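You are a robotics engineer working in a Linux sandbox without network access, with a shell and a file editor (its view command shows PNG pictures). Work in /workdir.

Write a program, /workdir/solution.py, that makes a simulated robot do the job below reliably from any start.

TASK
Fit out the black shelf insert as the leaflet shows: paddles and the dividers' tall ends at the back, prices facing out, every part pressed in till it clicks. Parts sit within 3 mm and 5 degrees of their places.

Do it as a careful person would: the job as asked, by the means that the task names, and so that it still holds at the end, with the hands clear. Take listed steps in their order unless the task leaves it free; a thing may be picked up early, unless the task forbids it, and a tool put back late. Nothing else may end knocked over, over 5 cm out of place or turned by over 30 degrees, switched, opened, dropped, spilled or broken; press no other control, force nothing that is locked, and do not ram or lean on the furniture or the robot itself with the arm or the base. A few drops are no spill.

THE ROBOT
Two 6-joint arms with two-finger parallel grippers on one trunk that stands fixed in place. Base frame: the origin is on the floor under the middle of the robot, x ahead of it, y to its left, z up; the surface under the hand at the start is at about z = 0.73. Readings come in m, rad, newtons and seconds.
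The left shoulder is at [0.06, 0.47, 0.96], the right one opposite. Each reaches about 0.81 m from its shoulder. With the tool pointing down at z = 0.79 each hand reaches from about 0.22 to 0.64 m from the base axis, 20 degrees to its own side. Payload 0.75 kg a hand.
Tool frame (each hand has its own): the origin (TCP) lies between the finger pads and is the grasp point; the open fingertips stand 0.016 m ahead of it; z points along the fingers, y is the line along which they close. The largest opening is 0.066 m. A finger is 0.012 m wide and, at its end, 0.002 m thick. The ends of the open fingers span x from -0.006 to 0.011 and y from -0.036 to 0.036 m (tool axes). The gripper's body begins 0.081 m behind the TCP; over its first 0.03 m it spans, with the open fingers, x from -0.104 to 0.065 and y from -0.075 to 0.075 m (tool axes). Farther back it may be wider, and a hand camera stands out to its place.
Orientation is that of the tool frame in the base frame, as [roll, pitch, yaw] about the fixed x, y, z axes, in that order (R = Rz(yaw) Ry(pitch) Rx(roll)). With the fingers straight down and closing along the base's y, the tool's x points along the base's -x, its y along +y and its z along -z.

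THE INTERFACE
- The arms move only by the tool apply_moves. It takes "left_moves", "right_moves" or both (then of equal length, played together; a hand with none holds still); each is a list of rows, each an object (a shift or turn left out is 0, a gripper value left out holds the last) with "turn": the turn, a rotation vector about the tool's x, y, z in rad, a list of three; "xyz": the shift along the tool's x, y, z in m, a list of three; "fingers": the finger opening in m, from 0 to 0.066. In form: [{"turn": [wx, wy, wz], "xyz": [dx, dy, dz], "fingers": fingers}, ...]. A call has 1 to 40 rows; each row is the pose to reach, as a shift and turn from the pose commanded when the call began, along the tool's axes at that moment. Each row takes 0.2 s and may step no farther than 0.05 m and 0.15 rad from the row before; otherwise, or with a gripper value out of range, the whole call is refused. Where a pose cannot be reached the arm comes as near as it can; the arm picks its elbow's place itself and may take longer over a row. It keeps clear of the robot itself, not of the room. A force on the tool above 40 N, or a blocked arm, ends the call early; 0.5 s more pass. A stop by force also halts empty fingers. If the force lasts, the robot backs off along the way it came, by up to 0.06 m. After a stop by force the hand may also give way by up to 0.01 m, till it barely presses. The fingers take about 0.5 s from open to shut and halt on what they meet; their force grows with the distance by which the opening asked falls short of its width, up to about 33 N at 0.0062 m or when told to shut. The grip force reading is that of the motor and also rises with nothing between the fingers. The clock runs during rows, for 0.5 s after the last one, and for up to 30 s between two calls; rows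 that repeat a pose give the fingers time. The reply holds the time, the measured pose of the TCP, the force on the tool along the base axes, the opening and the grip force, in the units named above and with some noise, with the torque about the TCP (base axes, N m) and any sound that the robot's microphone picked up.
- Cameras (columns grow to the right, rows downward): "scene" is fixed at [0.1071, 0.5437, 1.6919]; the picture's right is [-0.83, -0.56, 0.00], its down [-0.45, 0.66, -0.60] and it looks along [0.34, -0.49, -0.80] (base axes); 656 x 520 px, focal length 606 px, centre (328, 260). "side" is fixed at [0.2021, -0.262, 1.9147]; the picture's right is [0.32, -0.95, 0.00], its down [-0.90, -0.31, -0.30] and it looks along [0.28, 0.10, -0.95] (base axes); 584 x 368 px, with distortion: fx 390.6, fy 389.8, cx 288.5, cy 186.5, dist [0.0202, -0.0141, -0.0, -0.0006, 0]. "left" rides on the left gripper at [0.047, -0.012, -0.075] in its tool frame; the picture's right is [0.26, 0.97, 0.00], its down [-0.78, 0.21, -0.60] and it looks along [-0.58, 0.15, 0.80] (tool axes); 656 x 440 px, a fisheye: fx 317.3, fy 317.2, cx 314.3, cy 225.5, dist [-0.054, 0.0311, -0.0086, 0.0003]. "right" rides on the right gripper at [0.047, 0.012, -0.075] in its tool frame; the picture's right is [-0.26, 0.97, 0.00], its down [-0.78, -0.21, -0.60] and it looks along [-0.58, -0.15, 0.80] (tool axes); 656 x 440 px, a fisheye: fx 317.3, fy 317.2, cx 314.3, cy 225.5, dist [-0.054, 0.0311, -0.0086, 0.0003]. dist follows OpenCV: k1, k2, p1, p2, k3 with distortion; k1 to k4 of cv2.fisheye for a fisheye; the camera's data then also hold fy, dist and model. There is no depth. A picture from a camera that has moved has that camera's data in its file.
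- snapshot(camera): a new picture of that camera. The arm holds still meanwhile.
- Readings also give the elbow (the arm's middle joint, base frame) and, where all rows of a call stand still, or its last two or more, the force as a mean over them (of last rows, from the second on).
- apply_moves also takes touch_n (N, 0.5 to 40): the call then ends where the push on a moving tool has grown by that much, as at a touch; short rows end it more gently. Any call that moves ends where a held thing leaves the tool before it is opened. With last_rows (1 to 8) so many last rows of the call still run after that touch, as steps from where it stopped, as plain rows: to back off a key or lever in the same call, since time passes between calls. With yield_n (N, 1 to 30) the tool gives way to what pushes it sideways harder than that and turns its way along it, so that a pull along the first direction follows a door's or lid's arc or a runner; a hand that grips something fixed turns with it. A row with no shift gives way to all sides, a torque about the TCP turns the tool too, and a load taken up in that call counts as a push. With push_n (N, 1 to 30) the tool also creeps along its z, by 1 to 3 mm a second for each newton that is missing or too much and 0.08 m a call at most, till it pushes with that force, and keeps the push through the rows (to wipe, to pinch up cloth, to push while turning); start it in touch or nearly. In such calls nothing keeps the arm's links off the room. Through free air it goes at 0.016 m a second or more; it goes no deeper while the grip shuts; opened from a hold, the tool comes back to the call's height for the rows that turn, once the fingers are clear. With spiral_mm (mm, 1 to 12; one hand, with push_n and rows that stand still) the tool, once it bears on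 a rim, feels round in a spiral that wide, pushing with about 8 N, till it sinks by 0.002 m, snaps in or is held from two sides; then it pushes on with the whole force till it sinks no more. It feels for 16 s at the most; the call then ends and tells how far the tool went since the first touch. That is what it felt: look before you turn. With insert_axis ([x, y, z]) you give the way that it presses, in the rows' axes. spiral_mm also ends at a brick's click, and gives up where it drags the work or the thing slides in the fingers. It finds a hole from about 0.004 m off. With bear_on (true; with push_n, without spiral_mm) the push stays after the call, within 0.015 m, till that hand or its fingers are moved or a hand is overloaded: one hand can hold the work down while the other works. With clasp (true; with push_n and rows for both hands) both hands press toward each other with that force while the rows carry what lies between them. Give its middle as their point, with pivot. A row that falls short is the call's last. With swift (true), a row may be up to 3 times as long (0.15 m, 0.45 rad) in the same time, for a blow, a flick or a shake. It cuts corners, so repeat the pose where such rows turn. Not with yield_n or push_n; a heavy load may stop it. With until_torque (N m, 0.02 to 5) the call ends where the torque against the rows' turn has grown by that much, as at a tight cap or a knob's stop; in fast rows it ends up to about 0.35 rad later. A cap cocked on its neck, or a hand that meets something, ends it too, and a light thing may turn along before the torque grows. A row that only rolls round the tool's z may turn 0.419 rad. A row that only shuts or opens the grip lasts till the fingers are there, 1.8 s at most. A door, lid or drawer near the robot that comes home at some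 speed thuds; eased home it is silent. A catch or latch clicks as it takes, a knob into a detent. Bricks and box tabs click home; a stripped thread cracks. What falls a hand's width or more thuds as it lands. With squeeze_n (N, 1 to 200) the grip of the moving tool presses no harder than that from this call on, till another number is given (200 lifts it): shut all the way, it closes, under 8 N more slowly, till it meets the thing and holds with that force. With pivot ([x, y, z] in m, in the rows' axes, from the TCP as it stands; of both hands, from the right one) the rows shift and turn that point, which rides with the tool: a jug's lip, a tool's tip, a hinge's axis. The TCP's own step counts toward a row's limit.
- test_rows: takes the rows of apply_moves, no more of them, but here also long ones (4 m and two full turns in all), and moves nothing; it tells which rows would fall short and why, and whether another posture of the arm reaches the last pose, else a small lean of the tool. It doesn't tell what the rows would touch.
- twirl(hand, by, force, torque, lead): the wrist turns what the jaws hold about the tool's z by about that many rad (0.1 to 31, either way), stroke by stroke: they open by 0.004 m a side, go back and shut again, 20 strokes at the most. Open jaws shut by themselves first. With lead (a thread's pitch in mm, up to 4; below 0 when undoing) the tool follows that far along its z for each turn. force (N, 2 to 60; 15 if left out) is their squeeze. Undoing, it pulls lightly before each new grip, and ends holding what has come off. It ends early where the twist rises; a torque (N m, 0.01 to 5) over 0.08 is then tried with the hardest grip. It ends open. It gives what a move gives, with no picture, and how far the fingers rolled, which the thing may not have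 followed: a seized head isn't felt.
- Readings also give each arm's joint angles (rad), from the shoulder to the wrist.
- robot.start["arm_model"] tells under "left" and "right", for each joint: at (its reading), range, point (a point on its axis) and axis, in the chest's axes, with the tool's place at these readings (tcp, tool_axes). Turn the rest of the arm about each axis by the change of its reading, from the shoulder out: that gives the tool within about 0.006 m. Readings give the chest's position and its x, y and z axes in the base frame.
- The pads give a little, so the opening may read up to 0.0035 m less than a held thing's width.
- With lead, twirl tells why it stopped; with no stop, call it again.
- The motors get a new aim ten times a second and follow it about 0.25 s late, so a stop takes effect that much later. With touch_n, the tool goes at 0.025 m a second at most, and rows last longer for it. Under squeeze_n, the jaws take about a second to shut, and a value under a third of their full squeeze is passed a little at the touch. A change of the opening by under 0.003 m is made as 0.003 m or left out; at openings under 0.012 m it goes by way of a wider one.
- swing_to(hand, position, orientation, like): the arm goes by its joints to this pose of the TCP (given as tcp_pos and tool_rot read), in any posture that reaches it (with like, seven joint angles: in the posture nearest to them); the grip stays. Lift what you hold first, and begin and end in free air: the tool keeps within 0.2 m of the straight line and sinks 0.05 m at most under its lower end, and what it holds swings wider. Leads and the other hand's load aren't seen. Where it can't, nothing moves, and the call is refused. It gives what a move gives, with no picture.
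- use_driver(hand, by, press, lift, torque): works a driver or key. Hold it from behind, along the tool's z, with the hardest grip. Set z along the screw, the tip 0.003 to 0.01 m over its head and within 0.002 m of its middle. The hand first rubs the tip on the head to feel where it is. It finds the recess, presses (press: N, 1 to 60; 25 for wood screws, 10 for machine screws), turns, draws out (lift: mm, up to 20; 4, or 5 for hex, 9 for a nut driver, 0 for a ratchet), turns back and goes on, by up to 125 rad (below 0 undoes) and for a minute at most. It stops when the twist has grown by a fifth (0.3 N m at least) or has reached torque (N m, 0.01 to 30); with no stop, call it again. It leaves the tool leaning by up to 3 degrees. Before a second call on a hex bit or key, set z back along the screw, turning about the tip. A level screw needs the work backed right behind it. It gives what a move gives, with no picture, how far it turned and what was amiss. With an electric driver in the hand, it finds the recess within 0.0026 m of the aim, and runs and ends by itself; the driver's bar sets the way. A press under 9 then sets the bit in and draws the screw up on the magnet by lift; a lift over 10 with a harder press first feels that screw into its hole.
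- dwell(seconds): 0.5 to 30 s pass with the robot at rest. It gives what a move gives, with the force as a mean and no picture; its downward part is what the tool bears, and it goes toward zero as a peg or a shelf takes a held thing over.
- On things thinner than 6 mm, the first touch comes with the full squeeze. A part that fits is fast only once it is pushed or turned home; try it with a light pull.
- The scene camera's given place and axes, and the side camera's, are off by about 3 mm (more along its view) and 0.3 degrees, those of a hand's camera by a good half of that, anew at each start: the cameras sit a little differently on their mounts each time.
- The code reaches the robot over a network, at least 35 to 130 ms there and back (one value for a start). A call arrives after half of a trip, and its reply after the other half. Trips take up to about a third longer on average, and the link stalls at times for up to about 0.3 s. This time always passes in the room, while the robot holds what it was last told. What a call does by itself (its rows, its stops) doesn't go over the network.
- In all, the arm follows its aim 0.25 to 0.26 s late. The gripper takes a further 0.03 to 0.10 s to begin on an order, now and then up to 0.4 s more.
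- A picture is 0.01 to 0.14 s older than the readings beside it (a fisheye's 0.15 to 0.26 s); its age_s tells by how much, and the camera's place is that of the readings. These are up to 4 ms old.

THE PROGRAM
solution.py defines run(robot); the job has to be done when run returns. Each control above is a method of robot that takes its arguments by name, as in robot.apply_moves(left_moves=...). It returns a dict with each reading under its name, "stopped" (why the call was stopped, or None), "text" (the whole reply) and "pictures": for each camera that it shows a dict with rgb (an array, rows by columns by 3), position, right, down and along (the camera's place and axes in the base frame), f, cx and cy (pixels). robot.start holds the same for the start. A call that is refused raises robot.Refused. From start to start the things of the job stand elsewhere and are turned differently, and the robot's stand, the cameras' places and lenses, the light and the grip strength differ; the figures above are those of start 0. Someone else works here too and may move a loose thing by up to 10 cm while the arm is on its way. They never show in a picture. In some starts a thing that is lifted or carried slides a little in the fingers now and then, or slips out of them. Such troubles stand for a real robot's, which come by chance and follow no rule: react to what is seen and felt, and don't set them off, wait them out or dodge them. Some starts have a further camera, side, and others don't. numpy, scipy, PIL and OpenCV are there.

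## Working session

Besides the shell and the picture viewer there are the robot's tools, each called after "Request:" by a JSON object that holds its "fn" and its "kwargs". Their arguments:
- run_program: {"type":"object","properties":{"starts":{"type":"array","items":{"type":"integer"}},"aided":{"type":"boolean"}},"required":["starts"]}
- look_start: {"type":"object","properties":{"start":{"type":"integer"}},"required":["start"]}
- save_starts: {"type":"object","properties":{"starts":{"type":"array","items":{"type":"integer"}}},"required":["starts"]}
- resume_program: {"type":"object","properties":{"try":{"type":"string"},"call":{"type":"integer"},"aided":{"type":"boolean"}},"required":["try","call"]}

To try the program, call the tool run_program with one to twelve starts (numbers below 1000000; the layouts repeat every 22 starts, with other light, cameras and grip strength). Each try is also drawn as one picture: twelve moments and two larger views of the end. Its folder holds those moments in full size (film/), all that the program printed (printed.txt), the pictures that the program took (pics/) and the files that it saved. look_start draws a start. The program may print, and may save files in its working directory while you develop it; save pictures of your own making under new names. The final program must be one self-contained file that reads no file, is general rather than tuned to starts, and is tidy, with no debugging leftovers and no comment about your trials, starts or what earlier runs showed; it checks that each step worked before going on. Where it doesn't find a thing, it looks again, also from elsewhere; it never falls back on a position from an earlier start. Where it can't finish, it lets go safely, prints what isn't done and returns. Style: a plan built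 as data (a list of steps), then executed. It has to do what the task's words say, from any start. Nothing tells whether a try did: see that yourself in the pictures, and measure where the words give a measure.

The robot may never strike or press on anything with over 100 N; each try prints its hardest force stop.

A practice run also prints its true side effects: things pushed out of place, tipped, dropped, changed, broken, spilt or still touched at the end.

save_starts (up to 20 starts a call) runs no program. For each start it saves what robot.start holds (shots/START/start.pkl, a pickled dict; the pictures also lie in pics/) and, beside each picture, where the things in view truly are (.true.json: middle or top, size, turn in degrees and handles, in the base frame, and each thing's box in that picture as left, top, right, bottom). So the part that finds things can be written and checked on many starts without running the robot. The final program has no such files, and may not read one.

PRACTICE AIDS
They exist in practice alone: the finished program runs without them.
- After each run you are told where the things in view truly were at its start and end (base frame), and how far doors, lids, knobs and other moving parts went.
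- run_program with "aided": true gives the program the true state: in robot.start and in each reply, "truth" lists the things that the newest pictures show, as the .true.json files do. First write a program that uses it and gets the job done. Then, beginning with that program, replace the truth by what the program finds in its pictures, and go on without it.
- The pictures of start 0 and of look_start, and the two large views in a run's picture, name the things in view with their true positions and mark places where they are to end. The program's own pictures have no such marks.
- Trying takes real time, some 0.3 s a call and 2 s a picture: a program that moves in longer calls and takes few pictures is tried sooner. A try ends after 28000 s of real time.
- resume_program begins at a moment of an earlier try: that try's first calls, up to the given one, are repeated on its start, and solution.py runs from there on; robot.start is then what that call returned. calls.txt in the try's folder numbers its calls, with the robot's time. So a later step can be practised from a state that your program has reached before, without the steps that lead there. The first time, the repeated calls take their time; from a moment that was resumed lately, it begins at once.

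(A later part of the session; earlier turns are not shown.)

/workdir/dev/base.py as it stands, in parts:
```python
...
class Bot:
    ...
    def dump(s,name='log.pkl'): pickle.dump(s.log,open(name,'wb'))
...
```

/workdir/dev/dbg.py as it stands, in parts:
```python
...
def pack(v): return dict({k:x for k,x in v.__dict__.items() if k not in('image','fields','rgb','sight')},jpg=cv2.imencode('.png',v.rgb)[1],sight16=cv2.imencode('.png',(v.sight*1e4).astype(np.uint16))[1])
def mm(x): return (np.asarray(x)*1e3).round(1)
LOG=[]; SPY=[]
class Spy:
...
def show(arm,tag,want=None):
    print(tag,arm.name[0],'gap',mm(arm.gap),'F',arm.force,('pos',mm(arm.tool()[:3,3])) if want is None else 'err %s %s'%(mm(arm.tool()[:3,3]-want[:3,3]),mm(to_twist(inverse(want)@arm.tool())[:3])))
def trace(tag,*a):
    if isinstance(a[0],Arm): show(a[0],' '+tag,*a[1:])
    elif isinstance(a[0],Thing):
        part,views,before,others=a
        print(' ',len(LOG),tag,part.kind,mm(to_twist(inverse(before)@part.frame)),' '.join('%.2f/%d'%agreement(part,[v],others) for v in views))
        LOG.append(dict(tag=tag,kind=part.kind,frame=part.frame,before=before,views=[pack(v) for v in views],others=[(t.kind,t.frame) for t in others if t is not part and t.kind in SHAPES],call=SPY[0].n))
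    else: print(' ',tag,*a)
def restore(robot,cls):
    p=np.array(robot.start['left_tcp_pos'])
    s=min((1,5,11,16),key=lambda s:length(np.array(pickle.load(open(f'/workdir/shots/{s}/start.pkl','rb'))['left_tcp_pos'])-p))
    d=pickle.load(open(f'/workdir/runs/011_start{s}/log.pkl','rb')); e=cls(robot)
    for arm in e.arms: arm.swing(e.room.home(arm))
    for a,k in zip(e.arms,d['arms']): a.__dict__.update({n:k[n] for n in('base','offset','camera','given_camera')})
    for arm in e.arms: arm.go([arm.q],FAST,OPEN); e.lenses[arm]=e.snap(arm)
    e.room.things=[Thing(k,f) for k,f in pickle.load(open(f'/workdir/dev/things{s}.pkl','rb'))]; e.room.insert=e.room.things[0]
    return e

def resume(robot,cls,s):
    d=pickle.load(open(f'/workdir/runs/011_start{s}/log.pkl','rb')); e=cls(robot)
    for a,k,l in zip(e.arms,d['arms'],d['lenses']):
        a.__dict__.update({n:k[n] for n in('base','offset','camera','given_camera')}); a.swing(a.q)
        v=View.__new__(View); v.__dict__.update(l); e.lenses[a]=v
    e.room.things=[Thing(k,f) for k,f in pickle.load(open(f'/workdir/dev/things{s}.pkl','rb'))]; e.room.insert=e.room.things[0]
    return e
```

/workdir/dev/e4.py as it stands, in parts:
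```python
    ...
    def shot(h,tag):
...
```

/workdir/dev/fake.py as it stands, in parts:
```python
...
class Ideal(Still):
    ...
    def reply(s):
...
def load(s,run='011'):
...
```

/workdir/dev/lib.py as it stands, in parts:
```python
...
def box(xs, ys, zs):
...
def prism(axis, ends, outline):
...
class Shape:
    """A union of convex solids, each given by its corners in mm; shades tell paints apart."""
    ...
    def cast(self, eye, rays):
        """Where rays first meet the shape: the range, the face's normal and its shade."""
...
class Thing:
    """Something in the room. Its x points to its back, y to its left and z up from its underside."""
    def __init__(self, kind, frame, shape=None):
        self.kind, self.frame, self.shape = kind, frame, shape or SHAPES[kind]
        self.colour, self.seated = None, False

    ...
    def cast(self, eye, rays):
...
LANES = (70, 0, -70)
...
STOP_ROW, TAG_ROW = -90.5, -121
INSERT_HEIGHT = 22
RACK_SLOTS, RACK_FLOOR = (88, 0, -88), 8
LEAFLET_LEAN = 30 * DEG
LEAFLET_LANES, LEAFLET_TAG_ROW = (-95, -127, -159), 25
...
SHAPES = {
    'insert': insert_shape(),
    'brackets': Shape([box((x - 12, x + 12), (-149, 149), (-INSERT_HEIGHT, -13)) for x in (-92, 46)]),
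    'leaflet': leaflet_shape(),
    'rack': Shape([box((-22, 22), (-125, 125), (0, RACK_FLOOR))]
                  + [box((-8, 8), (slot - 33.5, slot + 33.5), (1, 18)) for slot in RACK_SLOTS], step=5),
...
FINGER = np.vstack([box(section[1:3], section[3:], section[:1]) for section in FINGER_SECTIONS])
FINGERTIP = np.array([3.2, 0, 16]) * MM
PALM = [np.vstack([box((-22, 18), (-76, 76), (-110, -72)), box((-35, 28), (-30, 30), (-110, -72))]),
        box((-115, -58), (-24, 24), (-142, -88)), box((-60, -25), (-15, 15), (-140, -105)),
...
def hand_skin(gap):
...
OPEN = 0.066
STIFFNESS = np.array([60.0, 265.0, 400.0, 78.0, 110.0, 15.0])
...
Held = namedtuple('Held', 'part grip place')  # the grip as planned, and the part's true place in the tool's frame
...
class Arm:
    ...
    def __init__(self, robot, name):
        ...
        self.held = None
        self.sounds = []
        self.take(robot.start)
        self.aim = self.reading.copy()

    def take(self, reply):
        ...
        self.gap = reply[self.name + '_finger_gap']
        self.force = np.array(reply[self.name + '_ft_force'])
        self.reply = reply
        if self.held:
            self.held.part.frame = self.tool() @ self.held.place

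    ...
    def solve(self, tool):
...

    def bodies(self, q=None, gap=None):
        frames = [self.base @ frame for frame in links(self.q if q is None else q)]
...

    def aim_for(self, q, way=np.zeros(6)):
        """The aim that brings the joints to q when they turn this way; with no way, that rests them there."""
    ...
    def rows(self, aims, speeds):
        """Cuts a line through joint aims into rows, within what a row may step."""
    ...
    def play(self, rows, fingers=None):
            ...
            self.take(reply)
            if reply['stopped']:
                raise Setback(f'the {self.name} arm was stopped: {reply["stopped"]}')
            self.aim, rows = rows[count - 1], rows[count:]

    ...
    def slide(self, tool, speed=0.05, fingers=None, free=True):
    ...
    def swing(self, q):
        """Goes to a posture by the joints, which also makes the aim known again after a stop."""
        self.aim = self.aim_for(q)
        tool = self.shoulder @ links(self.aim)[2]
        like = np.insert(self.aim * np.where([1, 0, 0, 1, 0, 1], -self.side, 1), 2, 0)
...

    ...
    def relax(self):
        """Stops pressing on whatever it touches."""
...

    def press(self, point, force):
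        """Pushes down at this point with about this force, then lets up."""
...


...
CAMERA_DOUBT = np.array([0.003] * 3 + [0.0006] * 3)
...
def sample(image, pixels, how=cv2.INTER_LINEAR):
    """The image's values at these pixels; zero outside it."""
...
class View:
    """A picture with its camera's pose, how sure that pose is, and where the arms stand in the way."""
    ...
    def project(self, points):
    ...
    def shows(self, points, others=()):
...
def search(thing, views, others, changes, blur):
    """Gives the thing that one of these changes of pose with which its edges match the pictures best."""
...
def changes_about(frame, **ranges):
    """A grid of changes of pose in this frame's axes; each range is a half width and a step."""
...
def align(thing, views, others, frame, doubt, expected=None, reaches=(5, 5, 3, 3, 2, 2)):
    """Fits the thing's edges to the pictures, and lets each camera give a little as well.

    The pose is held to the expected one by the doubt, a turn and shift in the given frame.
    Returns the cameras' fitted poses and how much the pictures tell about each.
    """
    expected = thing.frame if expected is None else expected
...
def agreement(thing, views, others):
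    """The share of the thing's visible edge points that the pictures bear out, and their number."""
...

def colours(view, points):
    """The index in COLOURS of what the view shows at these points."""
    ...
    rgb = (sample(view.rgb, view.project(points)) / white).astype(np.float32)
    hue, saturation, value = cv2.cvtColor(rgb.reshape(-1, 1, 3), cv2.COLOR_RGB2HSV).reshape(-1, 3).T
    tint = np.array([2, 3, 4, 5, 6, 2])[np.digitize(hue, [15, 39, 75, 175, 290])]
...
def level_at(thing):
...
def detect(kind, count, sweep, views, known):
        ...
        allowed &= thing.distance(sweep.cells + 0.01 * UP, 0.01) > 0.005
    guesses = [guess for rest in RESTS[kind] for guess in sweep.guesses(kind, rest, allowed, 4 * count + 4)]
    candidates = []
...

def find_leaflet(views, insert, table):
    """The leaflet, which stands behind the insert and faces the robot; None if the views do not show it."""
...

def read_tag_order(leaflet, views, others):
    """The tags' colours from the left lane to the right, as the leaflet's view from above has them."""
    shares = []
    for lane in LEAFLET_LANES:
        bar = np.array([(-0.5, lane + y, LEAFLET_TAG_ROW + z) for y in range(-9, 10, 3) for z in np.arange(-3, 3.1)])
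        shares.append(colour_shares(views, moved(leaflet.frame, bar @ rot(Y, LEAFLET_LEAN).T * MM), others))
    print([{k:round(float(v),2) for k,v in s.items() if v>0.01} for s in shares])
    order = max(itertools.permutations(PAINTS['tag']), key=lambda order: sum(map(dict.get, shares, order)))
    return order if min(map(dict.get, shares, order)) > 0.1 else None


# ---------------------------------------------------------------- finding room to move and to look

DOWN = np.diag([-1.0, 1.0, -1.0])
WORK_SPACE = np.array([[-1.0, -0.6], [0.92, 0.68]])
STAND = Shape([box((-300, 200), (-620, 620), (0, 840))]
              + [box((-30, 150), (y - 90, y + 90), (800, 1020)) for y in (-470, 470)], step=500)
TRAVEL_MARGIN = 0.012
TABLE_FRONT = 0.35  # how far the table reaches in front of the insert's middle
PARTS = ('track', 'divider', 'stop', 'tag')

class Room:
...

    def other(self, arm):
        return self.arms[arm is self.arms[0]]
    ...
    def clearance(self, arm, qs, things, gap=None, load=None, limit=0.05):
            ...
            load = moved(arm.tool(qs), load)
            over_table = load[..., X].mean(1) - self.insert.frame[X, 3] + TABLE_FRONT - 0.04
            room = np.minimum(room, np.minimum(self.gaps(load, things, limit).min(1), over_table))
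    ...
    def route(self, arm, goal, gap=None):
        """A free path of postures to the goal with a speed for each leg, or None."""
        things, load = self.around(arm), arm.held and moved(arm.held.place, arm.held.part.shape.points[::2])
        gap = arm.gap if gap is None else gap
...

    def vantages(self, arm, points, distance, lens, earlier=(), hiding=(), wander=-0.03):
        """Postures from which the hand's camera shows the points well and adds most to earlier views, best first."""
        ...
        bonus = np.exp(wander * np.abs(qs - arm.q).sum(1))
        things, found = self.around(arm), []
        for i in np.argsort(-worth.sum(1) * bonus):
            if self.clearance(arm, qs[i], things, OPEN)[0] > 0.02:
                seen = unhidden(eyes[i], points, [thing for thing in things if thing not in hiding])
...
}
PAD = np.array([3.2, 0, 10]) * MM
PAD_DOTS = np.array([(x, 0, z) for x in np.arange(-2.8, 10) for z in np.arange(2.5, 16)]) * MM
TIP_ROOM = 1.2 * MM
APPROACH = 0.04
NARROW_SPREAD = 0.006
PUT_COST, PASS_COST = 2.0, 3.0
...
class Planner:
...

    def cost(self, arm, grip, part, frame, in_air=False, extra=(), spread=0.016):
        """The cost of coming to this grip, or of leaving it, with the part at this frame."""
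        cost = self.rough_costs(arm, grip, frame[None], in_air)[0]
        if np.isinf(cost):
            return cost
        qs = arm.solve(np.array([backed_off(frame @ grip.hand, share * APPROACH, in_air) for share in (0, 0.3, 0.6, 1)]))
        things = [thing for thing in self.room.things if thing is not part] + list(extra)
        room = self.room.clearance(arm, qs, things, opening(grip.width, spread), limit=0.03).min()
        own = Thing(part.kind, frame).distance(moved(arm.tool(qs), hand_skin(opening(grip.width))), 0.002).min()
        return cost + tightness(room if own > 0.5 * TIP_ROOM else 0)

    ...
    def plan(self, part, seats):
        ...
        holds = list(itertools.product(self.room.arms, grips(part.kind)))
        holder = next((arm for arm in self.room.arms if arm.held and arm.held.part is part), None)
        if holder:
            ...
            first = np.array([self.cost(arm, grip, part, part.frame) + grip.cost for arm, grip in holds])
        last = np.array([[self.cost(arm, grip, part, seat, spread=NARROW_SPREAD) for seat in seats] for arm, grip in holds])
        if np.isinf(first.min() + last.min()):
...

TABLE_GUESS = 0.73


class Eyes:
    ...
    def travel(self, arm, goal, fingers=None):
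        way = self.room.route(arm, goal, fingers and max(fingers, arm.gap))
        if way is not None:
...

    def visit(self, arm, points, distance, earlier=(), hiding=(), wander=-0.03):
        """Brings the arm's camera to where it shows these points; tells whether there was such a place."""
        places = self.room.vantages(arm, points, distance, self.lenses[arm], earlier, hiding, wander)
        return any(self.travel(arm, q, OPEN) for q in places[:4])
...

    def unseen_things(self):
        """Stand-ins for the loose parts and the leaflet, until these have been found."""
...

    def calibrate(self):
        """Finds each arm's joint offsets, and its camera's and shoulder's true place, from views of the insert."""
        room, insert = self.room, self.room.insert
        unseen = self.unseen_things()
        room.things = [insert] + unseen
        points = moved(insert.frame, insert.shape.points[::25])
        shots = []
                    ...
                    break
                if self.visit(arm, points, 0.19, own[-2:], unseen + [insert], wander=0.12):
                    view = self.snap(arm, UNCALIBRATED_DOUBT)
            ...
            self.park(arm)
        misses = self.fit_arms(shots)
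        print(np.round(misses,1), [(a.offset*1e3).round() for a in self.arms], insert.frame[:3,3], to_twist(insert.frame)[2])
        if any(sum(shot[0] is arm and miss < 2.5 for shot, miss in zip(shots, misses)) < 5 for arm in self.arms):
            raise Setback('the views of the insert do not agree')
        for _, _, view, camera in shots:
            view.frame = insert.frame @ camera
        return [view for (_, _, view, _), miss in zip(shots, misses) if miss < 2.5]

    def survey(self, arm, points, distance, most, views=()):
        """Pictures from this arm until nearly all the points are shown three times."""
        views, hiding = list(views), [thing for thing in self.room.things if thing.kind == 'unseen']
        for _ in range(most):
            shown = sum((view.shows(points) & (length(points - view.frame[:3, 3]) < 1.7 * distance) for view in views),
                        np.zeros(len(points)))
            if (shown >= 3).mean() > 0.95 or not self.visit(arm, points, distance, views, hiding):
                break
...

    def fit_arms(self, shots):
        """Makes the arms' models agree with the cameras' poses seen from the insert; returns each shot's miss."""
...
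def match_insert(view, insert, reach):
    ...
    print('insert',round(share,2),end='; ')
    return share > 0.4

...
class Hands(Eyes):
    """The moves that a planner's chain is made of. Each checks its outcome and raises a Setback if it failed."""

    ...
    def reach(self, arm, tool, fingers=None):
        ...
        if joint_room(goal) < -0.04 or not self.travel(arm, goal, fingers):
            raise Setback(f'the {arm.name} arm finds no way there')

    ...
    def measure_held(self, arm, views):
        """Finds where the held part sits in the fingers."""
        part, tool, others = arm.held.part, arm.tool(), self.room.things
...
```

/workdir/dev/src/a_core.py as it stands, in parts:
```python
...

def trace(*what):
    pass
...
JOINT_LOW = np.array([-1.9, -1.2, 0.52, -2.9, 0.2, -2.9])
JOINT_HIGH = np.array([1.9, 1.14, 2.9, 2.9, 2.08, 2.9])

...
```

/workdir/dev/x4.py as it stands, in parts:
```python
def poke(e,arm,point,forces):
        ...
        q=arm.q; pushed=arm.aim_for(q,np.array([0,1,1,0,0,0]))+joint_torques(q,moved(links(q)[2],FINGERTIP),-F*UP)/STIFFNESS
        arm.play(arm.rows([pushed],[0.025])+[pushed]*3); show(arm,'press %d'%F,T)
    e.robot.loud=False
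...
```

View /workdir/view/a.png

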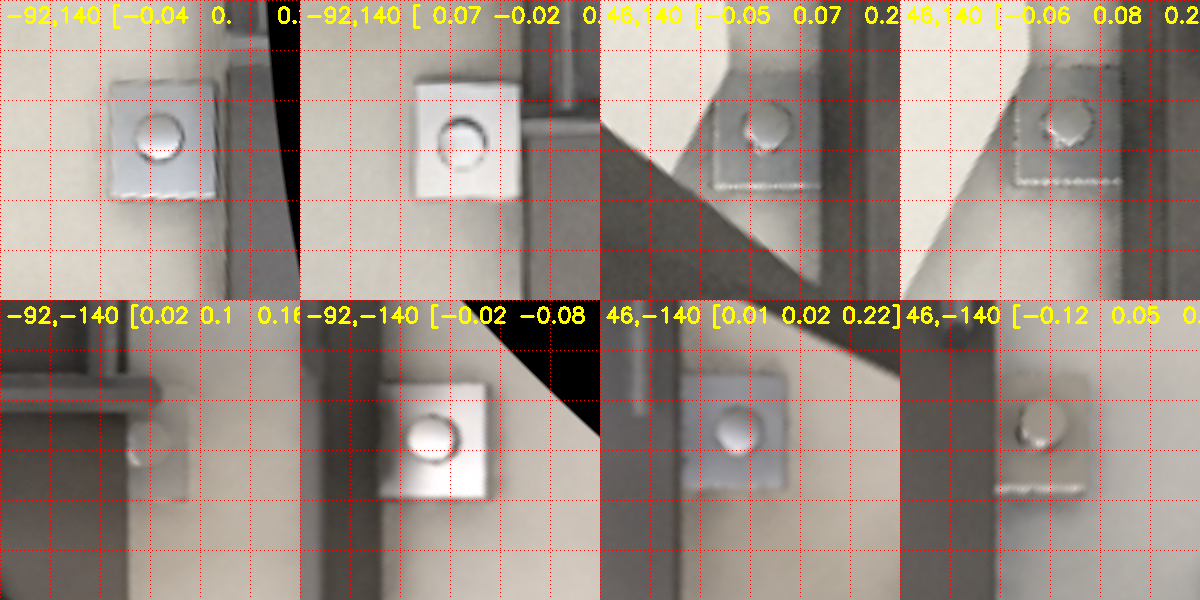

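```bash
cd /workdir/dev; python3 - <<'EOF'
def sub(p,*pairs):
    s=open(p).read()
    for a,b in pairs:
        assert a in s,(p,a)
        s=s.replace(a,b)
    open(p,'w').write(s)
def cut(p,a,b,new):
    s=open(p).read(); i=s.index(a); j=s.index(b,i) if b else len(s); open(p,'w').write(s[:i]+new+s[j:])
open('ed.py','w').write('''def sub(p,*pairs):
    p='/workdir/dev/src/'+p; s=open(p).read()
    for a,b in pairs:
        assert a in s,(p,a)
        s=s.replace(a,b)
    open(p,'w').write(s)
def cut(p,a,b,new):
    p='/workdir/dev/src/'+p; s=open(p).read(); i=s.index(a); j=s.index(b,i) if b else len(s); open(p,'w').write(s[:i]+new+s[j:])
''')
sub('src/a_core.py',("[1.9, 1.14,","[1.9, 1.19,"))
sub('src/b_shapes.py',("(-149, 149), (-INSERT_HEIGHT, -13)) for x in (-92, 46)","(-148, 148), (-INSERT_HEIGHT, -17)) for x in (-90, 50)"),
 ("self.colour, self.seated = None, False","self.colour, self.seated = None, False"))
sub('src/c_arm.py',("        self.sounds = []\n","        self.clicks = 0\n"),
 ("""        self.force = np.array(reply[self.name + '_ft_force'])
        self.reply = reply
""","""        self.force = np.array(reply[self.name + '_ft_force'])
        self.clicks += any(sound in str(reply.get('heard')) for sound in ('snap', 'click'))
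"""),
 ("""            if reply['stopped']:
                raise""","""            if reply['stopped']:
                self.aim, self.astray = self.aim_for(self.q), True
                raise"""),
 ("        self.aim = self.reading.copy()\n","        self.aim, self.astray = self.reading.copy(), False\n"),
 ("        self.aim = self.aim_for(q)\n        tool","        self.aim, self.astray = self.aim_for(q), False\n        tool"))
cut('src/c_arm.py',"    def press(self",None,'''    def press(self, force):
        """Pushes straight down at the fingertips with about this force."""
        q = self.q
        torques = joint_torques(q, moved(links(q)[2], PAD), -force * UP)
        pushed = self.aim_for(q, np.sign(torques) * [0, 1, 1, 0, 0, 0]) + torques / STIFFNESS
        self.play(self.rows([pushed], [0.025]) + [pushed] * 2)
''')
sub('src/b_shapes.py',("FINGERTIP = np.array([3.2, 0, 16]) * MM\n","FINGERTIP, PAD = np.array([[3.2, 0, 16], [3.2, 0, 10]]) * MM\n"))
sub('src/g_plan.py',("PAD = np.array([3.2, 0, 10]) * MM\n",""),
 ("def cost(self, arm, grip, part, frame, in_air=False, extra=(), spread=0.016):","def cost(self, arm, grip, part, frame, in_air=False, extra=(), spread=0.016, reserve=0.0):"),
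 ("        things = [thing for thing in self.room.things if thing is not part] + list(extra)\n","        if joint_room(qs[0]) < reserve:\n            return np.inf\n        things = [thing for thing in self.room.things if thing is not part] + list(extra)\n"),
 ("spread=NARROW_SPREAD)","spread=NARROW_SPREAD, reserve=0.05)"))
sub('src/d_vision.py',('''    Returns the cameras' fitted poses and how much the pictures tell about each.
''','''    Returns the cameras' fitted poses and how much the pictures tell about each.
'''))
sub('src/e_find.py',("guesses = [guess for rest in RESTS[kind] for","guesses = [guess for rest in RESTS[kind][:2 if kind in ('stop', 'tag') else None] for"))
cut('src/e_find.py',"def find_leaflet(","def find_leaflet(",'''def racked_tags(rack, views, known):
    """The tags that stand in the rack's slots."""
    found = []
    for slot in RACK_SLOTS:
        tag = Thing('tag', rack.frame @ shift(np.array([0, slot, RACK_FLOOR]) * MM))
        near = best_views(tag, views, known, 4)
        if near:
            align(tag, near, known, tag.frame, [0.02, 0.05, 0.05, 0.002, 0.002, 0.002], reaches=(4, 3, 2, 2))
            if agreement(tag, near, known)[0] > 0.35 and painted_right(tag, near, known):
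                found.append(tag)
    return found


def face_label(tag, views, others):
    """Turns the tag's frame round if its price label shows on the side that is taken for its back."""
    plain = []
    for side in (-1, 1):
        face = np.array([(3.6 * side, y, z) for y in range(-18, 19, 3) for z in range(15, 27, 2)]) * MM
        facing = [view for view in views if unit(moved(inverse(tag.frame), view.frame[:3, 3]))[X] * side > 0.3]
        shares = colour_shares(facing, moved(tag.frame, face), others) if facing else {}
        plain.append(shares[tag.colour] if sum(shares.values()) else 0.6)
    if plain[0] > plain[1]:
        tag.frame = tag.frame @ pose(rot(Z, np.pi))


''')
cut('src/e_find.py',"def read_tag_order(",None,'''def read_tag_order(leaflet, views, others):
    """The tags' colours from the left lane to the right, as the leaflet's view from above has them; None if unclear."""
    redness = []
    for lane in LEAFLET_LANES:
        bar = np.array([(-0.5, lane + y, LEAFLET_TAG_ROW + z) for y in range(-9, 10, 3) for z in np.arange(-3, 3.1)])
        points = moved(leaflet.frame, bar @ rot(Y, LEAFLET_LEAN).T * MM)
        seen = np.vstack([balanced(view, points)[view.shows(points, others)] for view in views])
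        if len(seen) < len(points):
            return None
        red, green, blue = seen[np.ptp(seen, axis=1) >= np.percentile(np.ptp(seen, axis=1), 70)].mean(0)
        redness.append(np.arctan2(red - green, (red + green) / 2 - blue))
    print('redness', np.round(redness, 2))
    if np.diff(np.sort(redness)).min() < 0.3:
        return None
    return [PAINTS['tag'][rank] for rank in np.argsort(np.argsort(redness)[::-1])]
''')
cut('src/e_find.py',"def colours(view","    hue, saturation",'''def balanced(view, points):
    """The view's red, green and blue at these points, as shares of its white."""
    bright = view.rgb[view.sight > 1][::7].astype(np.float32)
    white = np.median(bright[bright.min(1) >= np.percentile(bright.min(1), 70)], 0)
    return (sample(view.rgb, view.project(points)) / white).astype(np.float32)


def colours(view, points):
    """The index in COLOURS of what the view shows at these points."""
    rgb = balanced(view, points)
''')
sub('src/f_room.py',("def vantages(self, arm, points, distance, lens, earlier=(), hiding=(), wander=-0.03):","def vantages(self, arm, points, distance, lens, earlier, hiding, wander):"),
 ("            if self.clearance(arm, qs[i], things, OPEN)[0] > 0.02:","            if self.clearance(arm, qs[i], things + raised, OPEN)[0] > 0.02:"),
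 ("        things, found = self.around(arm), []\n","        things, found = self.around(arm), []\n        raised = [Thing('arm', shift(APPROACH * UP) @ body.frame, body.shape) for body in self.other(arm).bodies()]\n"),
 ("TRAVEL_MARGIN = 0.012\n","TRAVEL_MARGIN = 0.012\nAPPROACH = 0.04\n"))
sub('src/g_plan.py',("APPROACH = 0.04\n",""))
sub('src/h_eyes.py',("def visit(self, arm, points, distance, earlier=(), hiding=(), wander=-0.03):","def visit(self, arm, points, distance, earlier=(), wander=-0.06):"),
 ("        places = self.room.vantages(","        hiding = [thing for thing in self.room.things if thing.kind == 'unseen' or thing.distance(points).min() < MM]\n        places = self.room.vantages("),
 ("own[-2:], unseen + [insert], wander=0.12","own[-2:], wander=0.12"),
 ("        views, hiding = list(views), [thing for thing in self.room.things if thing.kind == 'unseen']\n","        views = list(views)\n"),
 ("distance, views, hiding):","distance, views):"),
 ("return share > 0.4","return share > 0.5"),
 ("""        misses = self.fit_arms(shots)
        print""","""        misses = self.fit_arms(shots) if shots else []
        shots = [shot for shot, miss in zip(shots, misses) if miss < 2.5]
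        print"""),
 ("""        if any(sum(shot[0] is arm and miss < 2.5 for shot, miss in zip(shots, misses)) < 5 for arm in self.arms):
            raise Setback('the views of the insert do not agree')
""","""        if any(sum(shot[0] is arm for shot in shots) < 5 for arm in self.arms):
            raise Setback('the views of the insert do not agree')
        self.fit_arms(shots)
        room.things = [insert, Thing('brackets', insert.frame)]
"""),
 ("return [view for (_, _, view, _), miss in zip(shots, misses) if miss < 2.5]","return [view for _, _, view, _ in shots]"))
cut('src/h_eyes.py',"    def unseen_things(self)","    def calibrate",'''    def unseen_things(self, centre=None, radius=1.0):
        """Stand-ins for loose parts that may lie around there, and for the leaflet until it has been found."""
        room = self.room
        layer = Shape([box((-radius / MM, radius / MM), (-radius / MM, radius / MM), (0, 62))], step=500)
        unseen = [Thing('unseen', shift(np.r_[(room.insert.middle if centre is None else centre)[:2], room.table]), layer)]
        if not room.all_of('leaflet'):
            behind = Shape([prism(Y, (-380, 380), [(70, 0), (400, 0), (400, 290), (215, 290)])], step=500)
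            unseen.append(Thing('unseen', room.insert.frame, behind))
        return unseen

''')
sub('src/h_eyes.py',("        unseen = self.unseen_things()\n        room.things = [insert] + unseen\n","        room.things = [insert] + self.unseen_things()\n"))
sub('src/f_room.py',("    def other(self, arm):","    def all_of(self, kind):\n        return [thing for thing in self.things if thing.kind == kind]\n\n    def other(self, arm):"))
cut('src/h_eyes.py',"    def fit_arms(self","    def fit_arms(self",'''    def look_over(self, centre, radius):
        """Pictures of the table around this point, from both hands and the fixed cameras."""
        room, insert = self.room, self.room.insert
        step = min(0.03, radius / 6)
        ground = np.stack(np.meshgrid(np.arange(-0.3, 0.23, step), np.arange(-0.55, 0.56, step), 0), -1).reshape(-1, 3)
        wanted = (ground[:, X] < -0.11) | (np.abs(ground[:, Y]) > 0.12) if radius > 0.5 else ground[:, X] < 1
        ground = moved(insert.frame, ground[wanted])
        ground = ground[length((ground - centre)[:, :2]) < radius]
        things, views = room.things, []
        try:
            room.things = things + self.unseen_things(centre, radius)
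            for arm in self.arms:
                own = ground[arm.side * (ground[:, Y] - insert.frame[Y, 3]) > -0.04]
                if len(own) > 0.2 * len(ground):
                    views += self.survey(arm, own, 0.24, 13 if radius > 0.5 else 6)
                    self.park(arm)
        finally:
            room.things = things
        views += self.snap_fixed()
        for view in views[-len(self.fixed_cameras):]:
            pin(view, insert, things)
        return views

    def take_stock(self, centre=None, radius=1.0, earlier=()):
        """Finds the loose things anew, around this point or on the whole table."""
        room = self.room
        centre = room.insert.middle if centre is None else centre
        views = self.look_over(centre, radius)
        if not room.all_of('leaflet'):
            room.things += filter(None, [find_leaflet(views + list(earlier), room.insert, room.table)])
        doubted = [thing for thing in room.things if thing.kind in STOCK and not thing.seated
                   and length((thing.middle - centre)[:2]) < radius and not room.holder(thing)]
        room.things = [thing for thing in room.things if thing not in doubted or still_there(thing, views, room.things)]
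        low, high = (np.clip(centre[:2] + way * (radius + 0.03), *(room.insert.frame[:2, 3] + TABLE_EDGES)) for way in (-1, 1))
        sweep = Sweep(views, low, high, room.table)
        for kind, count in STOCK.items():
            known = [thing for thing in room.things if thing.kind != 'brackets']
            for rack in room.all_of('rack') * (kind == 'tag'):
                room.things += [tag for tag in racked_tags(rack, views, known)
                                if tag.colour not in [other.colour for other in room.things]]
            if len(room.all_of(kind)) < count:
                known = [thing for thing in room.things if thing.kind != 'brackets']
                room.things += detect(kind, count - len(room.all_of(kind)), sweep, views + list(earlier), known)
            for tag in room.all_of(kind) * (kind == 'tag'):
                if not tag.seated and not room.holder(tag) and length((tag.middle - centre)[:2]) < radius:
                    face_label(tag, views, room.things)
        trace('stock', room.things, views)
        return views

''')
sub('src/h_eyes.py',("TABLE_GUESS = 0.73\n","TABLE_GUESS = 0.73\nSTOCK = {'rack': 1, 'tag': 3, 'track': 3, 'divider': 4, 'stop': 3}\n"))
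sub('src/f_room.py',("TABLE_FRONT = 0.35  # how far the table reaches in front of the insert's middle\n","TABLE_EDGES = np.array([[-0.35, -0.59], [0.3, 0.6]])  # as seen from the insert\n"),
 ("+ TABLE_FRONT - 0.04","- TABLE_EDGES[0, X] - 0.04"),
 ("    def other(self, arm):","    def holder(self, part):\n        return next((arm for arm in self.arms if arm.held and arm.held.part is part), None)\n\n    def other(self, arm):"))
sub('src/g_plan.py',("next((arm for arm in self.room.arms if arm.held and arm.held.part is part), None)","self.room.holder(part)"))
cut('src/e_find.py',"def racked_tags(","def racked_tags(",'''def still_there(thing, views, others):
    """Whether the views bear a known thing out, or do not show it; its pose is corrected by them."""
    near = best_views(thing, views, others, 4)
    if not near or agreement(thing, near, others)[1] < 60:
        return True
    align(thing, near, others, level_at(thing), LYING_DOUBT, reaches=(3, 3, 2, 2))
    return agreement(thing, near, others)[0] > 0.45


''')
EOF
cat > src/i_hands.py <<'EOF'
# ---------------------------------------------------------------- taking, setting down and handing over

HELD_DOUBT = [0.02, 0.06, 0.02, 0.003, 0.0012, 0.003]


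def outline(thing):
    return moved(thing.frame, thing.shape.points[::len(thing.shape.points) // 50])


def fit_in_views(part, views, others, frame, doubt, changes):
    """Fits the part from where it is thought to be and from the best of these changes; returns each view's agreement.

    The pose is given as the last view has it.
    """
    start, cameras, results = part.frame, [view.frame for view in views], []
    for far in (False, True):
        part.frame = start
        if far:
            search(part, views, others, changes, 1.5)
        fitted = align(part, views, others, frame, doubt, start)
        for view, (camera, _) in zip(views, fitted):
            view.frame = camera
        shares, counts = np.array([agreement(part, [view], others) for view in views]).T
        results.append((np.average(shares, weights=counts + 1) - 0.05 * far, cameras[-1] @ inverse(views[-1].frame) @ part.frame,
                        np.where(counts > 30, shares, np.nan)))
        for view, camera in zip(views, cameras):
            view.frame = camera
    _, part.frame, shares = max(results, key=lambda result: result[0])
    return shares


class Hands(Eyes):
    """The moves that a planner's chain is made of. Each checks its outcome and raises a Setback if it failed."""

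    def __init__(self, robot):
        super().__init__(robot)
        self.planner = Planner(self.room)

    def reach(self, arm, tool, fingers=None):
        goal = arm.solve(tool)
        if joint_room(goal) < -0.03 or not self.travel(arm, goal, fingers):
            raise Setback(f'the {arm.name} arm finds no way there')

    def refit(self, part, views):
        """Corrects a lying part's pose by these views."""
        before, frame = part.frame, level_at(part)
        shares = fit_in_views(part, views, self.room.things, frame, LYING_DOUBT,
                              changes_about(frame, yaw=(6 * DEG, DEG), x=(0.008, 0.001), y=(0.008, 0.001)))
        trace('refit', part, views, before, self.room.things, shares)
        if (shares < 0.42).any():
            part.frame = before
            raise Lost(part)

    def measure_held(self, arm, views):
        """Finds where the held part sits in the fingers."""
        held, tool = arm.held, arm.tool()
        before, frame = tool @ held.place, tool @ shift(PAD)
        held.part.frame = before
        shares = fit_in_views(held.part, views, self.room.things, frame, HELD_DOUBT,
                              changes_about(frame, pitch=(24 * DEG, 2 * DEG), x=(0.012, 0.0015), z=(0.012, 0.0015)))
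        trace('held', held.part, views, before, self.room.things, shares)
        place = inverse(tool) @ held.part.frame
        arm.held = held._replace(place=place)
        distance, angle = apart(held.grip.hand @ shift(PAD), inverse(place) @ shift(PAD))
        if distance > 0.005 or angle > 6 * DEG:
            arm.held = Held(held.part, held.grip._replace(hand=inverse(place)), place)
            raise Setback(f'the {held.part.kind} sits otherwise in the fingers than planned')

    def take(self, part, move):
        arm, grip = move.arm, move.grip
        self.park(self.room.other(arm))
        views = []
        if self.visit(arm, outline(part), 0.16):
            views.append(self.snap(arm, 1.5 * CAMERA_DOUBT))
            self.refit(part, views)
        self.reach(arm, backed_off(part.frame @ grip.hand, APPROACH), opening(grip.width))
        self.refit(part, views + [self.snap(arm)])
        if np.isinf(self.planner.cost(arm, grip, part, part.frame, slack=0.002)):
            raise Setback(f'the {part.kind} lies otherwise than planned')
        self.close_on(arm, part, grip)
        arm.slide(backed_off(arm.tool(), APPROACH), 0.04)
        self.measure_held(arm, [self.snap(arm)])

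    def close_on(self, arm, part, grip, in_air=False):
        tool = part.frame @ grip.hand
        arm.slide(backed_off(tool, 0.018, in_air))
        arm.slide(tool, 0.03, free=False)
        miss = to_twist(inverse(tool) @ arm.tool())[3:]
        trace('close', arm, tool)
        if length(miss) > 0.005:
            raise Lost(part)
        arm.grip(0)
        trace('shut', arm, tool)
        if not max(grip.width - 0.004, 0.0008) < arm.gap < grip.width + 0.003:
            raise Lost(part)
        arm.held = Held(part, grip, shift(miss * [-1, 0, -1]) @ inverse(grip.hand))

    def let_go(self, arm, spread=0.016, in_air=False):
        held, arm.held = arm.held, None
        arm.grip(opening(held.grip.width, spread))
        arm.slide(backed_off(arm.tool(), APPROACH, in_air), 0.04)

    def put(self, part, move):
        arm = move.arm
        self.park(self.room.other(arm))
        self.reach(arm, shift(0.03 * UP) @ move.frame @ inverse(arm.held.place))
        self.measure_held(arm, [self.snap(arm)])
        tool = move.frame @ inverse(arm.held.place)
        arm.slide(shift(0.008 * UP) @ tool)
        arm.slide(shift(-0.004 * UP) @ tool, 0.02, free=False)
        arm.relax()
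        trace('put', arm, tool)
        part.frame = shift((part.frame - move.frame)[:3, 3]) @ move.frame
        self.let_go(arm)
        self.refit(part, [self.snap(arm)])

    def hold_out(self, part, move):
        self.park(self.room.other(move.arm))
        self.reach(move.arm, move.frame @ inverse(move.arm.held.place))

    def take_over(self, part, move):
        arm, grip, giver = move.arm, move.grip, self.room.other(move.arm)
        views = [self.snap(giver, 1.5 * CAMERA_DOUBT)]
        if self.visit(arm, outline(part), 0.16):
            views.append(self.snap(arm, 1.5 * CAMERA_DOUBT))
            self.measure_held(giver, views)
        self.reach(arm, backed_off(part.frame @ grip.hand, APPROACH, True), opening(grip.width))
        self.measure_held(giver, views + [self.snap(arm)])
        self.close_on(arm, part, grip, in_air=True)
        self.let_go(giver, in_air=True)
        views = [self.snap(giver, 1.5 * CAMERA_DOUBT), self.snap(arm)]
        self.park(giver)
        self.measure_held(arm, views)
EOF
cat > src/j_fit.py <<'EOF'
# ---------------------------------------------------------------- pressing in

PRESS_FORCES = (14, 22, 30)
HOVER = 0.012
SEATED_DOUBT = [0.03, 0.03, 0.03, 0.002, 0.002, 0.003]

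# Where shut fingertips may bear on a part that stands or lies, each with the axis of the narrow edge there, if any.
TOPS = {'track': [((-10, 0, 6), None), ((10, 0, 6), None)], 'divider': [((0, 0, 60), X), ((-15, 0, 60), X)],
        'stop': [((0, 0, 52), Y)], 'tag': [((0, 0, 38), Y)]}
FLANKS = {'track': [((44.5, 0, 26), Z), ((-40, 0, 3), X)], 'divider': [((0, 0, 25), None), ((-35, 0, 22), None), ((40, 0, 25), None)],
          'stop': [((0, 0, 22), None)], 'tag': [((0, 0, 19), None)]}


def seat_miss(part, seat):
    """How far the part's foot is beside its seat, and how high above it, at its worst corner."""
    foot = part.shape.corners[part.shape.corners[:, Z] < 1e-6]
    offsets = moved(inverse(seat) @ part.frame, foot) - foot
    return np.abs(offsets[:, :2]).max(), offsets[:, Z].max()


class Fitter(Hands):
    """The moves at the insert, and those made with shut fingertips."""

    def pinned_views(self, arms):
        views = [self.snap(arm, 1.5 * CAMERA_DOUBT) for arm in arms]
        for view in views:
            pin(view, self.room.insert, self.room.things)
        return views

    def fit(self, part, move):
        """Lowers the held part into its seat and presses it till it clicks, through the grip or else with the fingertips."""
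        arm, seat, watcher = move.arm, move.frame, self.room.other(move.arm)
        self.park(watcher)
        self.reach(arm, shift(0.03 * UP) @ seat @ inverse(arm.held.place))
        self.visit(watcher, outline(Thing(part.kind, shift(HOVER * UP) @ seat)), 0.19, self.pinned_views([arm]))
        self.measure_held(arm, self.pinned_views([watcher, arm]))
        clicks = self.clicks()
        for _ in range(4):
            self.lower(arm, seat)
            tips_clear = moved(inverse(seat) @ arm.tool(), hand_skin(arm.gap))[:, Z].min() > 0.007
            if seat_miss(part, seat)[1] < 0.0045 and tips_clear:
                self.press(arm, clicks)
            if self.clicks() > clicks:
                break
            self.measure_held(arm, self.pinned_views([watcher, arm]))
            beside, above = seat_miss(part, seat)
            trace('down', beside, above)
            if beside < 0.002 and above < 0.0048:
                break
            arm.slide(shift(0.012 * UP) @ arm.tool(), 0.03)
        else:
            raise Setback(f'the {part.kind} does not go into its seat')
        self.let_go(arm, NARROW_SPREAD)
        part.frame = seat
        self.check_seat(part, seat, self.pinned_views([watcher, arm]), self.clicks() > clicks)

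    def clicks(self):
        return sum(arm.clicks for arm in self.arms)

    def lower(self, arm, seat):
        """Lines the held part up just over the ribs, and lets it down."""
        part, bias = arm.held.part, np.zeros(3)

        def tool(height):
            return shift(height * UP + bias) @ seat @ inverse(arm.held.place)

        for attempt in range(4):
            arm.slide(tool(HOVER + 0.01))
            arm.slide(tool(HOVER - 0.002), 0.03)
            if attempt == 0:
                self.measure_held(arm, self.pinned_views([self.room.other(arm), arm]))
            trace('hover', seat_miss(part, seat), (part.frame - seat)[:3, 3])
            if seat_miss(part, seat)[0] < 0.0011:
                break
            bias = bias - 0.4 * (attempt > 0) * (part.frame - seat)[:3, 3] * [1, 1, 0]
        arm.slide(tool(-0.003), 0.02, free=False)
        trace('lowered', seat_miss(part, seat), (part.frame - seat)[:3, 3])

    def press(self, arm, clicks):
        """Presses ever harder till there is a click, then lets up."""
        for force in PRESS_FORCES:
            if self.clicks() == clicks:
                arm.press(force)
                trace('press %d' % force, arm)
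        arm.relax()

    def check_seat(self, part, seat, views, clicked):
        """Notes the part as seated if it has clicked and the pictures show it in its place."""
        before = part.frame
        shares = fit_in_views(part, views, self.room.things, seat, SEATED_DOUBT,
                              changes_about(seat, yaw=(4 * DEG, DEG), x=(0.006, 0.0015), y=(0.006, 0.0015), z=(0.006, 0.003)))
        trace('seat', part, views, before, self.room.things, shares)
        beside, above = seat_miss(part, seat)
        if not (shares > 0.3).any() and not clicked:
            raise Lost(part)
        part.seated = clicked and beside < 0.003 and above < 0.004
        if part.seated:
            part.frame = seat

    def touches(self, part, ways):
        """Arms and tool poses, best first, whose shut fingertips bear on the part and can move along these shifts."""
        room, found = self.room, []
        turns = np.array([rot(Z, azimuth * DEG) @ rot(X, lean * DEG) @ rot(Y, tip * DEG) @ DOWN
                          for azimuth in range(0, 360, 10) for lean in range(-48, 49, 8) for tip in range(-48, 49, 12)])
        for rank, (point, edge) in enumerate((TOPS if part.frame[Z, Z] > 0.7 else FLANKS)[part.kind]):
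            above = moved(part.frame, np.array(point) * MM) + 0.1 * UP
            top = above - part.cast(above, -UP[None])[0][0] * UP
            usable = turns if edge is None else turns[(np.abs(turns[:, Z, X]) < 0.1) & (np.abs(turns[:, :, X] @ part.frame[:3, edge]) < 0.8)]
            tips = hand_skin(0)[hand_skin(0)[:, Z] > FINGERTIP[Z] - 1e-4] @ np.swapaxes(usable, 1, 2)
            low = tips[..., Z] < tips[..., Z].min(1, keepdims=True) + 1e-4
            tools = pose(usable, top - (tips * low[..., None]).sum(1) / low.sum(1)[:, None])
            for arm in self.arms:
                qs = arm.solve(shift(np.array(ways))[:, None] @ tools)
                costs = strain(joint_room(qs).min(0) - 0.02) + 2 * (1 + tools[:, Z, Z]) + 0.4 * rank
                found += [(costs[i], arm, tools[i], qs[:, i]) for i in np.nonzero(np.isfinite(costs))[0]]
        others = [thing for thing in room.things if thing is not part]
        for _, arm, tool, qs in sorted(found, key=lambda option: option[0])[:300]:
            if (room.clearance(arm, qs, others, 0.0).min() > 0.002
                    and room.clearance(arm, arm.solve(shift(0.004 * UP) @ tool), [part], 0.0)[0] > 0.001):
                yield arm, tool

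    def bring_fingertips(self, part, ways):
        """Brings a hand's shut fingertips over the part; returns the arm and the tool's pose on the part."""
        for arm, tool in itertools.islice(self.touches(part, ways), 3):
            if self.travel(arm, arm.solve(shift(0.03 * UP) @ tool), 0.0):
                return arm, inverse(part.frame) @ tool
        raise Setback(f'no fingertip reaches the {part.kind}')

    def press_home(self, part, seat):
        """Presses a part that stands in its seat with the shut fingertips."""
        part.frame, clicks = seat, self.clicks()
        for arm in self.arms:
            if self.room.holder(part) is None and arm is not next(self.touches(part, [0.03 * UP, 0.002 * UP]), [None])[0]:
                self.park(arm)
        arm, hand = self.bring_fingertips(part, [0.03 * UP, 0.002 * UP])
        watcher = self.room.other(arm)
        self.visit(watcher, outline(part), 0.19)
        self.check_seat(part, seat, self.pinned_views([watcher]), False)
        if seat_miss(part, seat)[0] > 0.003:
            raise Setback(f'the {part.kind} is not in its seat')
        arm.slide(shift(0.012 * UP) @ seat @ hand)
        arm.slide(shift(-0.002 * UP) @ seat @ hand, 0.02, free=False)
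        trace('poke', arm, seat @ hand)
        self.press(arm, clicks)
        arm.slide(shift(0.03 * UP) @ arm.tool(), 0.04)
        self.check_seat(part, seat, self.pinned_views([watcher]), self.clicks() > clicks)
        if not part.seated:
            raise Setback(f'the {part.kind} has not clicked in')

    def drag(self, part):
        """Draws a part that no grip reaches toward the nearer shoulder and into the open, with the fingertips on top."""
        room = self.room
        others = [thing for thing in room.things if thing is not part]

        def gaps(way):
            points = outline(part) + np.linspace(0, 1, 6)[:, None, None] * way + 0.004 * UP
            inside = (points[..., :2] - room.insert.frame[:2, 3] - TABLE_EDGES[:, None, None]) * np.array([1, -1])[:, None, None, None]
            return np.min([thing.distance(points, 0.08).min(1) for thing in others] + [inside.min((0, 2, 3)) - 0.02], 0)

        def cost(way):
            reach = min(length((part.middle + way - arm.base[:3, 3])[:2]) for arm in self.arms)
            return 20 * max(reach - 0.55, 0) + 1.5 * np.exp(-gaps(way)[-1] / 0.03)

        ways = [rot(Z, turn * DEG)[:, X] * far for turn in range(0, 360, 20) for far in (0.04, 0.08)]
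        ways = [way for way in ways if gaps(way).min() > min(gaps(way)[0], 0.005) - 0.002]
        for way in sorted(ways, key=cost)[:8]:
            path = [0.03 * UP, 0 * UP, way / 2, way, way + 0.03 * UP]
            if next(self.touches(part, path), None):
                for arm in self.arms:
                    self.park(arm)
                arm, hand = self.bring_fingertips(part, path)
                tool = shift(-0.008 * UP) @ part.frame @ hand
                arm.slide(tool, 0.03, free=False)
                arm.slide(shift(way) @ tool, 0.03, free=False)
                trace('drag', arm, shift(way) @ tool)
                arm.slide(shift(0.04 * UP) @ arm.tool(), 0.04)
                part.frame = shift(way) @ part.frame
                raise Lost(part)
        raise Setback(f'the {part.kind} lies out of reach')
EOF
cat > src/k_job.py <<'EOF'
# ---------------------------------------------------------------- the job

Step = namedtuple('Step', 'kind x y')  # a part and its seat in the insert's frame, in mm

# The leaflet's order of kinds; within a kind, the seats that are hardest to reach come first.
PLAN = ([Step('track', 0, y) for y in (0, -70, 70)] + [Step('divider', 0, y) for y in (35, 105, -35, -105)]
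        + [Step('stop', STOP_ROW, y) for y in (70, 0, -70)] + [Step('tag', TAG_ROW, y) for y in (-70, 0, 70)])
TRIES = 10


class Job(Fitter):
    def __init__(self, robot):
        super().__init__(robot)
        self.tag_colours = {}

    def get_ready(self):
        """Finds the insert, calibrates the arms on it, finds the parts and reads the leaflet."""
        self.find_insert()
        views = self.calibrate()
        views += self.take_stock(earlier=views)
        self.read_leaflet(views)

    def read_leaflet(self, views):
        room = self.room
        for arm in self.arms[::-1] * 2:
            for leaflet in room.all_of('leaflet'):
                order = read_tag_order(leaflet, best_views(leaflet, views, room.things, 5), room.things)
                if order:
                    self.tag_colours = dict(zip(LANES, order))
                    return
        raise Setback('the leaflet cannot be read')

    def seats(self, step):
        turns = (0, np.pi) if step.kind == 'stop' else (0,)
        return [self.room.insert.frame @ pose(rot(Z, turn), [step.x * MM, step.y * MM, 0]) for turn in turns]

    def candidates(self, step):
        colour = self.tag_colours[step.y] if step.kind == 'tag' else None
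        parts = [part for part in self.room.all_of(step.kind) if not part.seated and part.colour == colour]
        return [part for part in parts if self.room.holder(part)] or parts

    def attempt(self, step):
        """One try at a step, from whatever state the last one left."""
        seats = self.seats(step)
        if not self.candidates(step):
            self.take_stock()
        if not self.candidates(step):
            raise Setback(f'no {step.kind} is to be seen')
        placed = [(part, seat) for part in self.candidates(step) for seat in seats
                  if not self.room.holder(part) and np.less(seat_miss(part, seat), (0.002, 0.005)).all()]
        if placed:
            return self.press_home(*placed[0])
        (cost, moves), part = min(((self.planner.plan(part, seats), part) for part in self.candidates(step)),
                                  key=lambda option: option[0][0])
        trace('plan', step, cost, [(m.action, m.arm.name, round(m.grip.width * 1e3)) for m in moves])
        if not moves:
            self.drag(part)
        for move in moves:
            trace('move', move.action)
            getattr(self, move.action)(part, move)
        if not part.seated:
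            self.press_home(part, moves[-1].frame)

    def recover(self, setback):
        """Frees the hands from what they touch, and looks for a part that has gone astray."""
        lost = setback.part if isinstance(setback, Lost) and not self.room.holder(setback.part) else None
        for arm in self.arms:
            if arm.held and not arm.gap > max(arm.held.grip.width - 0.004, 0.0008):
                lost, arm.held = arm.held.part, None
        for arm in self.arms:
            if self.room.clearance(arm, arm.q, self.room.around(arm), load=arm.load())[0] < 0.01:
                if not arm.held:
                    arm.grip(opening(arm.gap, 0.012))
                arm.slide(backed_off(arm.tool(), APPROACH, bool(self.room.other(arm).held)), 0.04)
            if arm.astray:
                arm.swing(arm.q)
        if lost:
            centre, count = lost.middle, len(self.room.all_of(lost.kind))
            for arm in self.arms:
                self.park(arm)
            self.room.things.remove(lost)
            self.take_stock(centre, 0.17)
            if len(self.room.all_of(lost.kind)) < count:
                self.take_stock()

    def persist(self, action, *arguments):
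        """Tries an action again and again, recovering in between; tells whether it worked."""
        setback = None
        for _ in range(TRIES):
            try:
                if setback:
                    self.recover(setback)
                action(*arguments)
                return True
            except (Setback, self.robot.Refused) as trouble:
                print(f'Setback: {trouble}')
                setback = trouble
        return False

    def carry_out(self, plan):
        """Returns the steps that are not done."""
        if not self.persist(self.get_ready):
            return plan
        for i, step in enumerate(plan):
            if not self.persist(self.attempt, step):
                return plan[i:]
        for arm in self.arms:
            self.park(arm)
        return []


def run(robot):
    left = Job(robot).carry_out(PLAN)
    for step in left:
        print(f'Not done: the {step.kind} at {step.y} mm from the middle')
    if not left:
        print('All parts have clicked into their seats.')
EOF
python3 - <<'EOF'
import sys; sys.path.insert(0,'/workdir/dev')
from ed import *
sub('c_arm.py',("    def bodies(self","    def load(self):\n        \"\"\"Points on the held part, in the tool's frame.\"\"\"\n        return self.held and moved(self.held.place, self.held.part.shape.points[::2])\n\n    def bodies(self"))
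sub('f_room.py',("arm.held and moved(arm.held.place, arm.held.part.shape.points[::2])","arm.load()"))
sub('h_eyes.py',("fingers and max(fingers, arm.gap))","max(fingers or 0, arm.gap))"))
sub('g_plan.py',("spread=0.016, reserve=0.0):","spread=0.016, reserve=0.0, slack=0.0):"),
 ("""        cost = self.rough_costs(arm, grip, frame[None], in_air)[0]
""","""        frame = shift(slack * UP) @ frame
        cost = self.rough_costs(arm, grip, frame[None], in_air)[0]
"""),("tightness(room if own","tightness(room + slack if own"))
s=open('/workdir/dev/dbg.py').read()
a=s.index('def trace('); b=s.index('def restore')
s=s[:a]+'''def trace(tag,*a):
    if isinstance(a[0],Arm): show(a[0],' '+tag,*a[1:])
    elif isinstance(a[0],Thing):
        part,views,before,others,shares=a
        print('  #%d'%len(LOG),tag,part.kind,mm(to_twist(inverse(before)@part.frame)),shares.round(2))
        LOG.append(dict(tag=tag,kind=part.kind,frame=part.frame,before=before,views=[pack(v) for v in views],others=[(t.kind,t.frame) for t in others if t is not part and t.kind in SHAPES],call=SPY[0].n))
    elif tag=='stock':
        print('  #%d'%len(LOG),tag,' '.join('%s%s(%.3f,%.3f,%.3f t%d)'%(t.colour or '',t.kind[:3],*t.middle,np.degrees(np.arccos(min(t.frame[2,2],1)))) for t in a[0][2:] if not t.seated))
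        LOG.append(dict(tag=tag,things=[(t.kind,t.frame,t.colour,t.seated) for t in a[0]],views=[pack(v) for v in a[1]],call=SPY[0].n))
    elif tag in('plan','move'):
        print('==' if tag=='plan' else '-',*a,'call',SPY[0].n,'t',SPY[0].clock,'cpu %d'%time.process_time())
        if tag=='plan' and JOB: checkpoint()
    else: print(' ',tag,*[mm(x) for x in a])
JOB=[]; CHECK={}
def checkpoint():
    e=JOB[0]; T=e.room.things
    CHECK[SPY[0].n]=pickle.dumps(dict(things=[(t.kind,t.frame,t.colour,t.seated) for t in T],tags=e.tag_colours,
        arms=[dict({k:v for k,v in a.__dict__.items() if k not in('robot','lag','held')},lag=a.lag.__dict__,held=a.held and (T.index(a.held.part),tuple(a.held.grip),a.held.place)) for a in e.arms]))
def save():
    pickle.dump(LOG,open('log.pkl','wb'))
    if JOB: pickle.dump(dict(check=CHECK,lenses=[{k:v for k,v in l.__dict__.items() if k not in('image','fields')} for l in JOB[0].lenses.values()]),open('check.pkl','wb'))
def revive(e,run,call):
    C=pickle.load(open(f'/workdir/runs/{run}/check.pkl','rb')); d=pickle.loads(C['check'][call]); T=[]
    for k,f,c,s in d['things']: t=Thing(k,f); t.colour,t.seated=c,s; T.append(t)
    e.room.things=T; e.room.insert=T[0]; e.tag_colours=d['tags']
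    for a,k,l in zip(e.arms,d['arms'],C['lenses']):
        a.lag.__dict__.update(k.pop('lag')); h=k.pop('held'); a.__dict__.update(k); a.held=h and Held(T[h[0]],Grip(*h[1]),h[2])
        v=View.__new__(View); v.__dict__.update(l); e.lenses[a]=v
'''
open('/workdir/dev/dbg.py','w').write(s)
EOF
cat > x5.py <<'EOF'
def run(robot):
    robot=Spy(robot); e=Job(robot); JOB.append(e)
    try: print('LEFT',e.carry_out(PLAN),robot.clock,time.process_time())
    finally: save()
EOF
python3 mk.py dbg.py x5.py; python3 -c "import lib"; python3 -m pyflakes lib.py 2>&1 | head
```

```text
2028 lines
python3.13: No module named pyflakes
```

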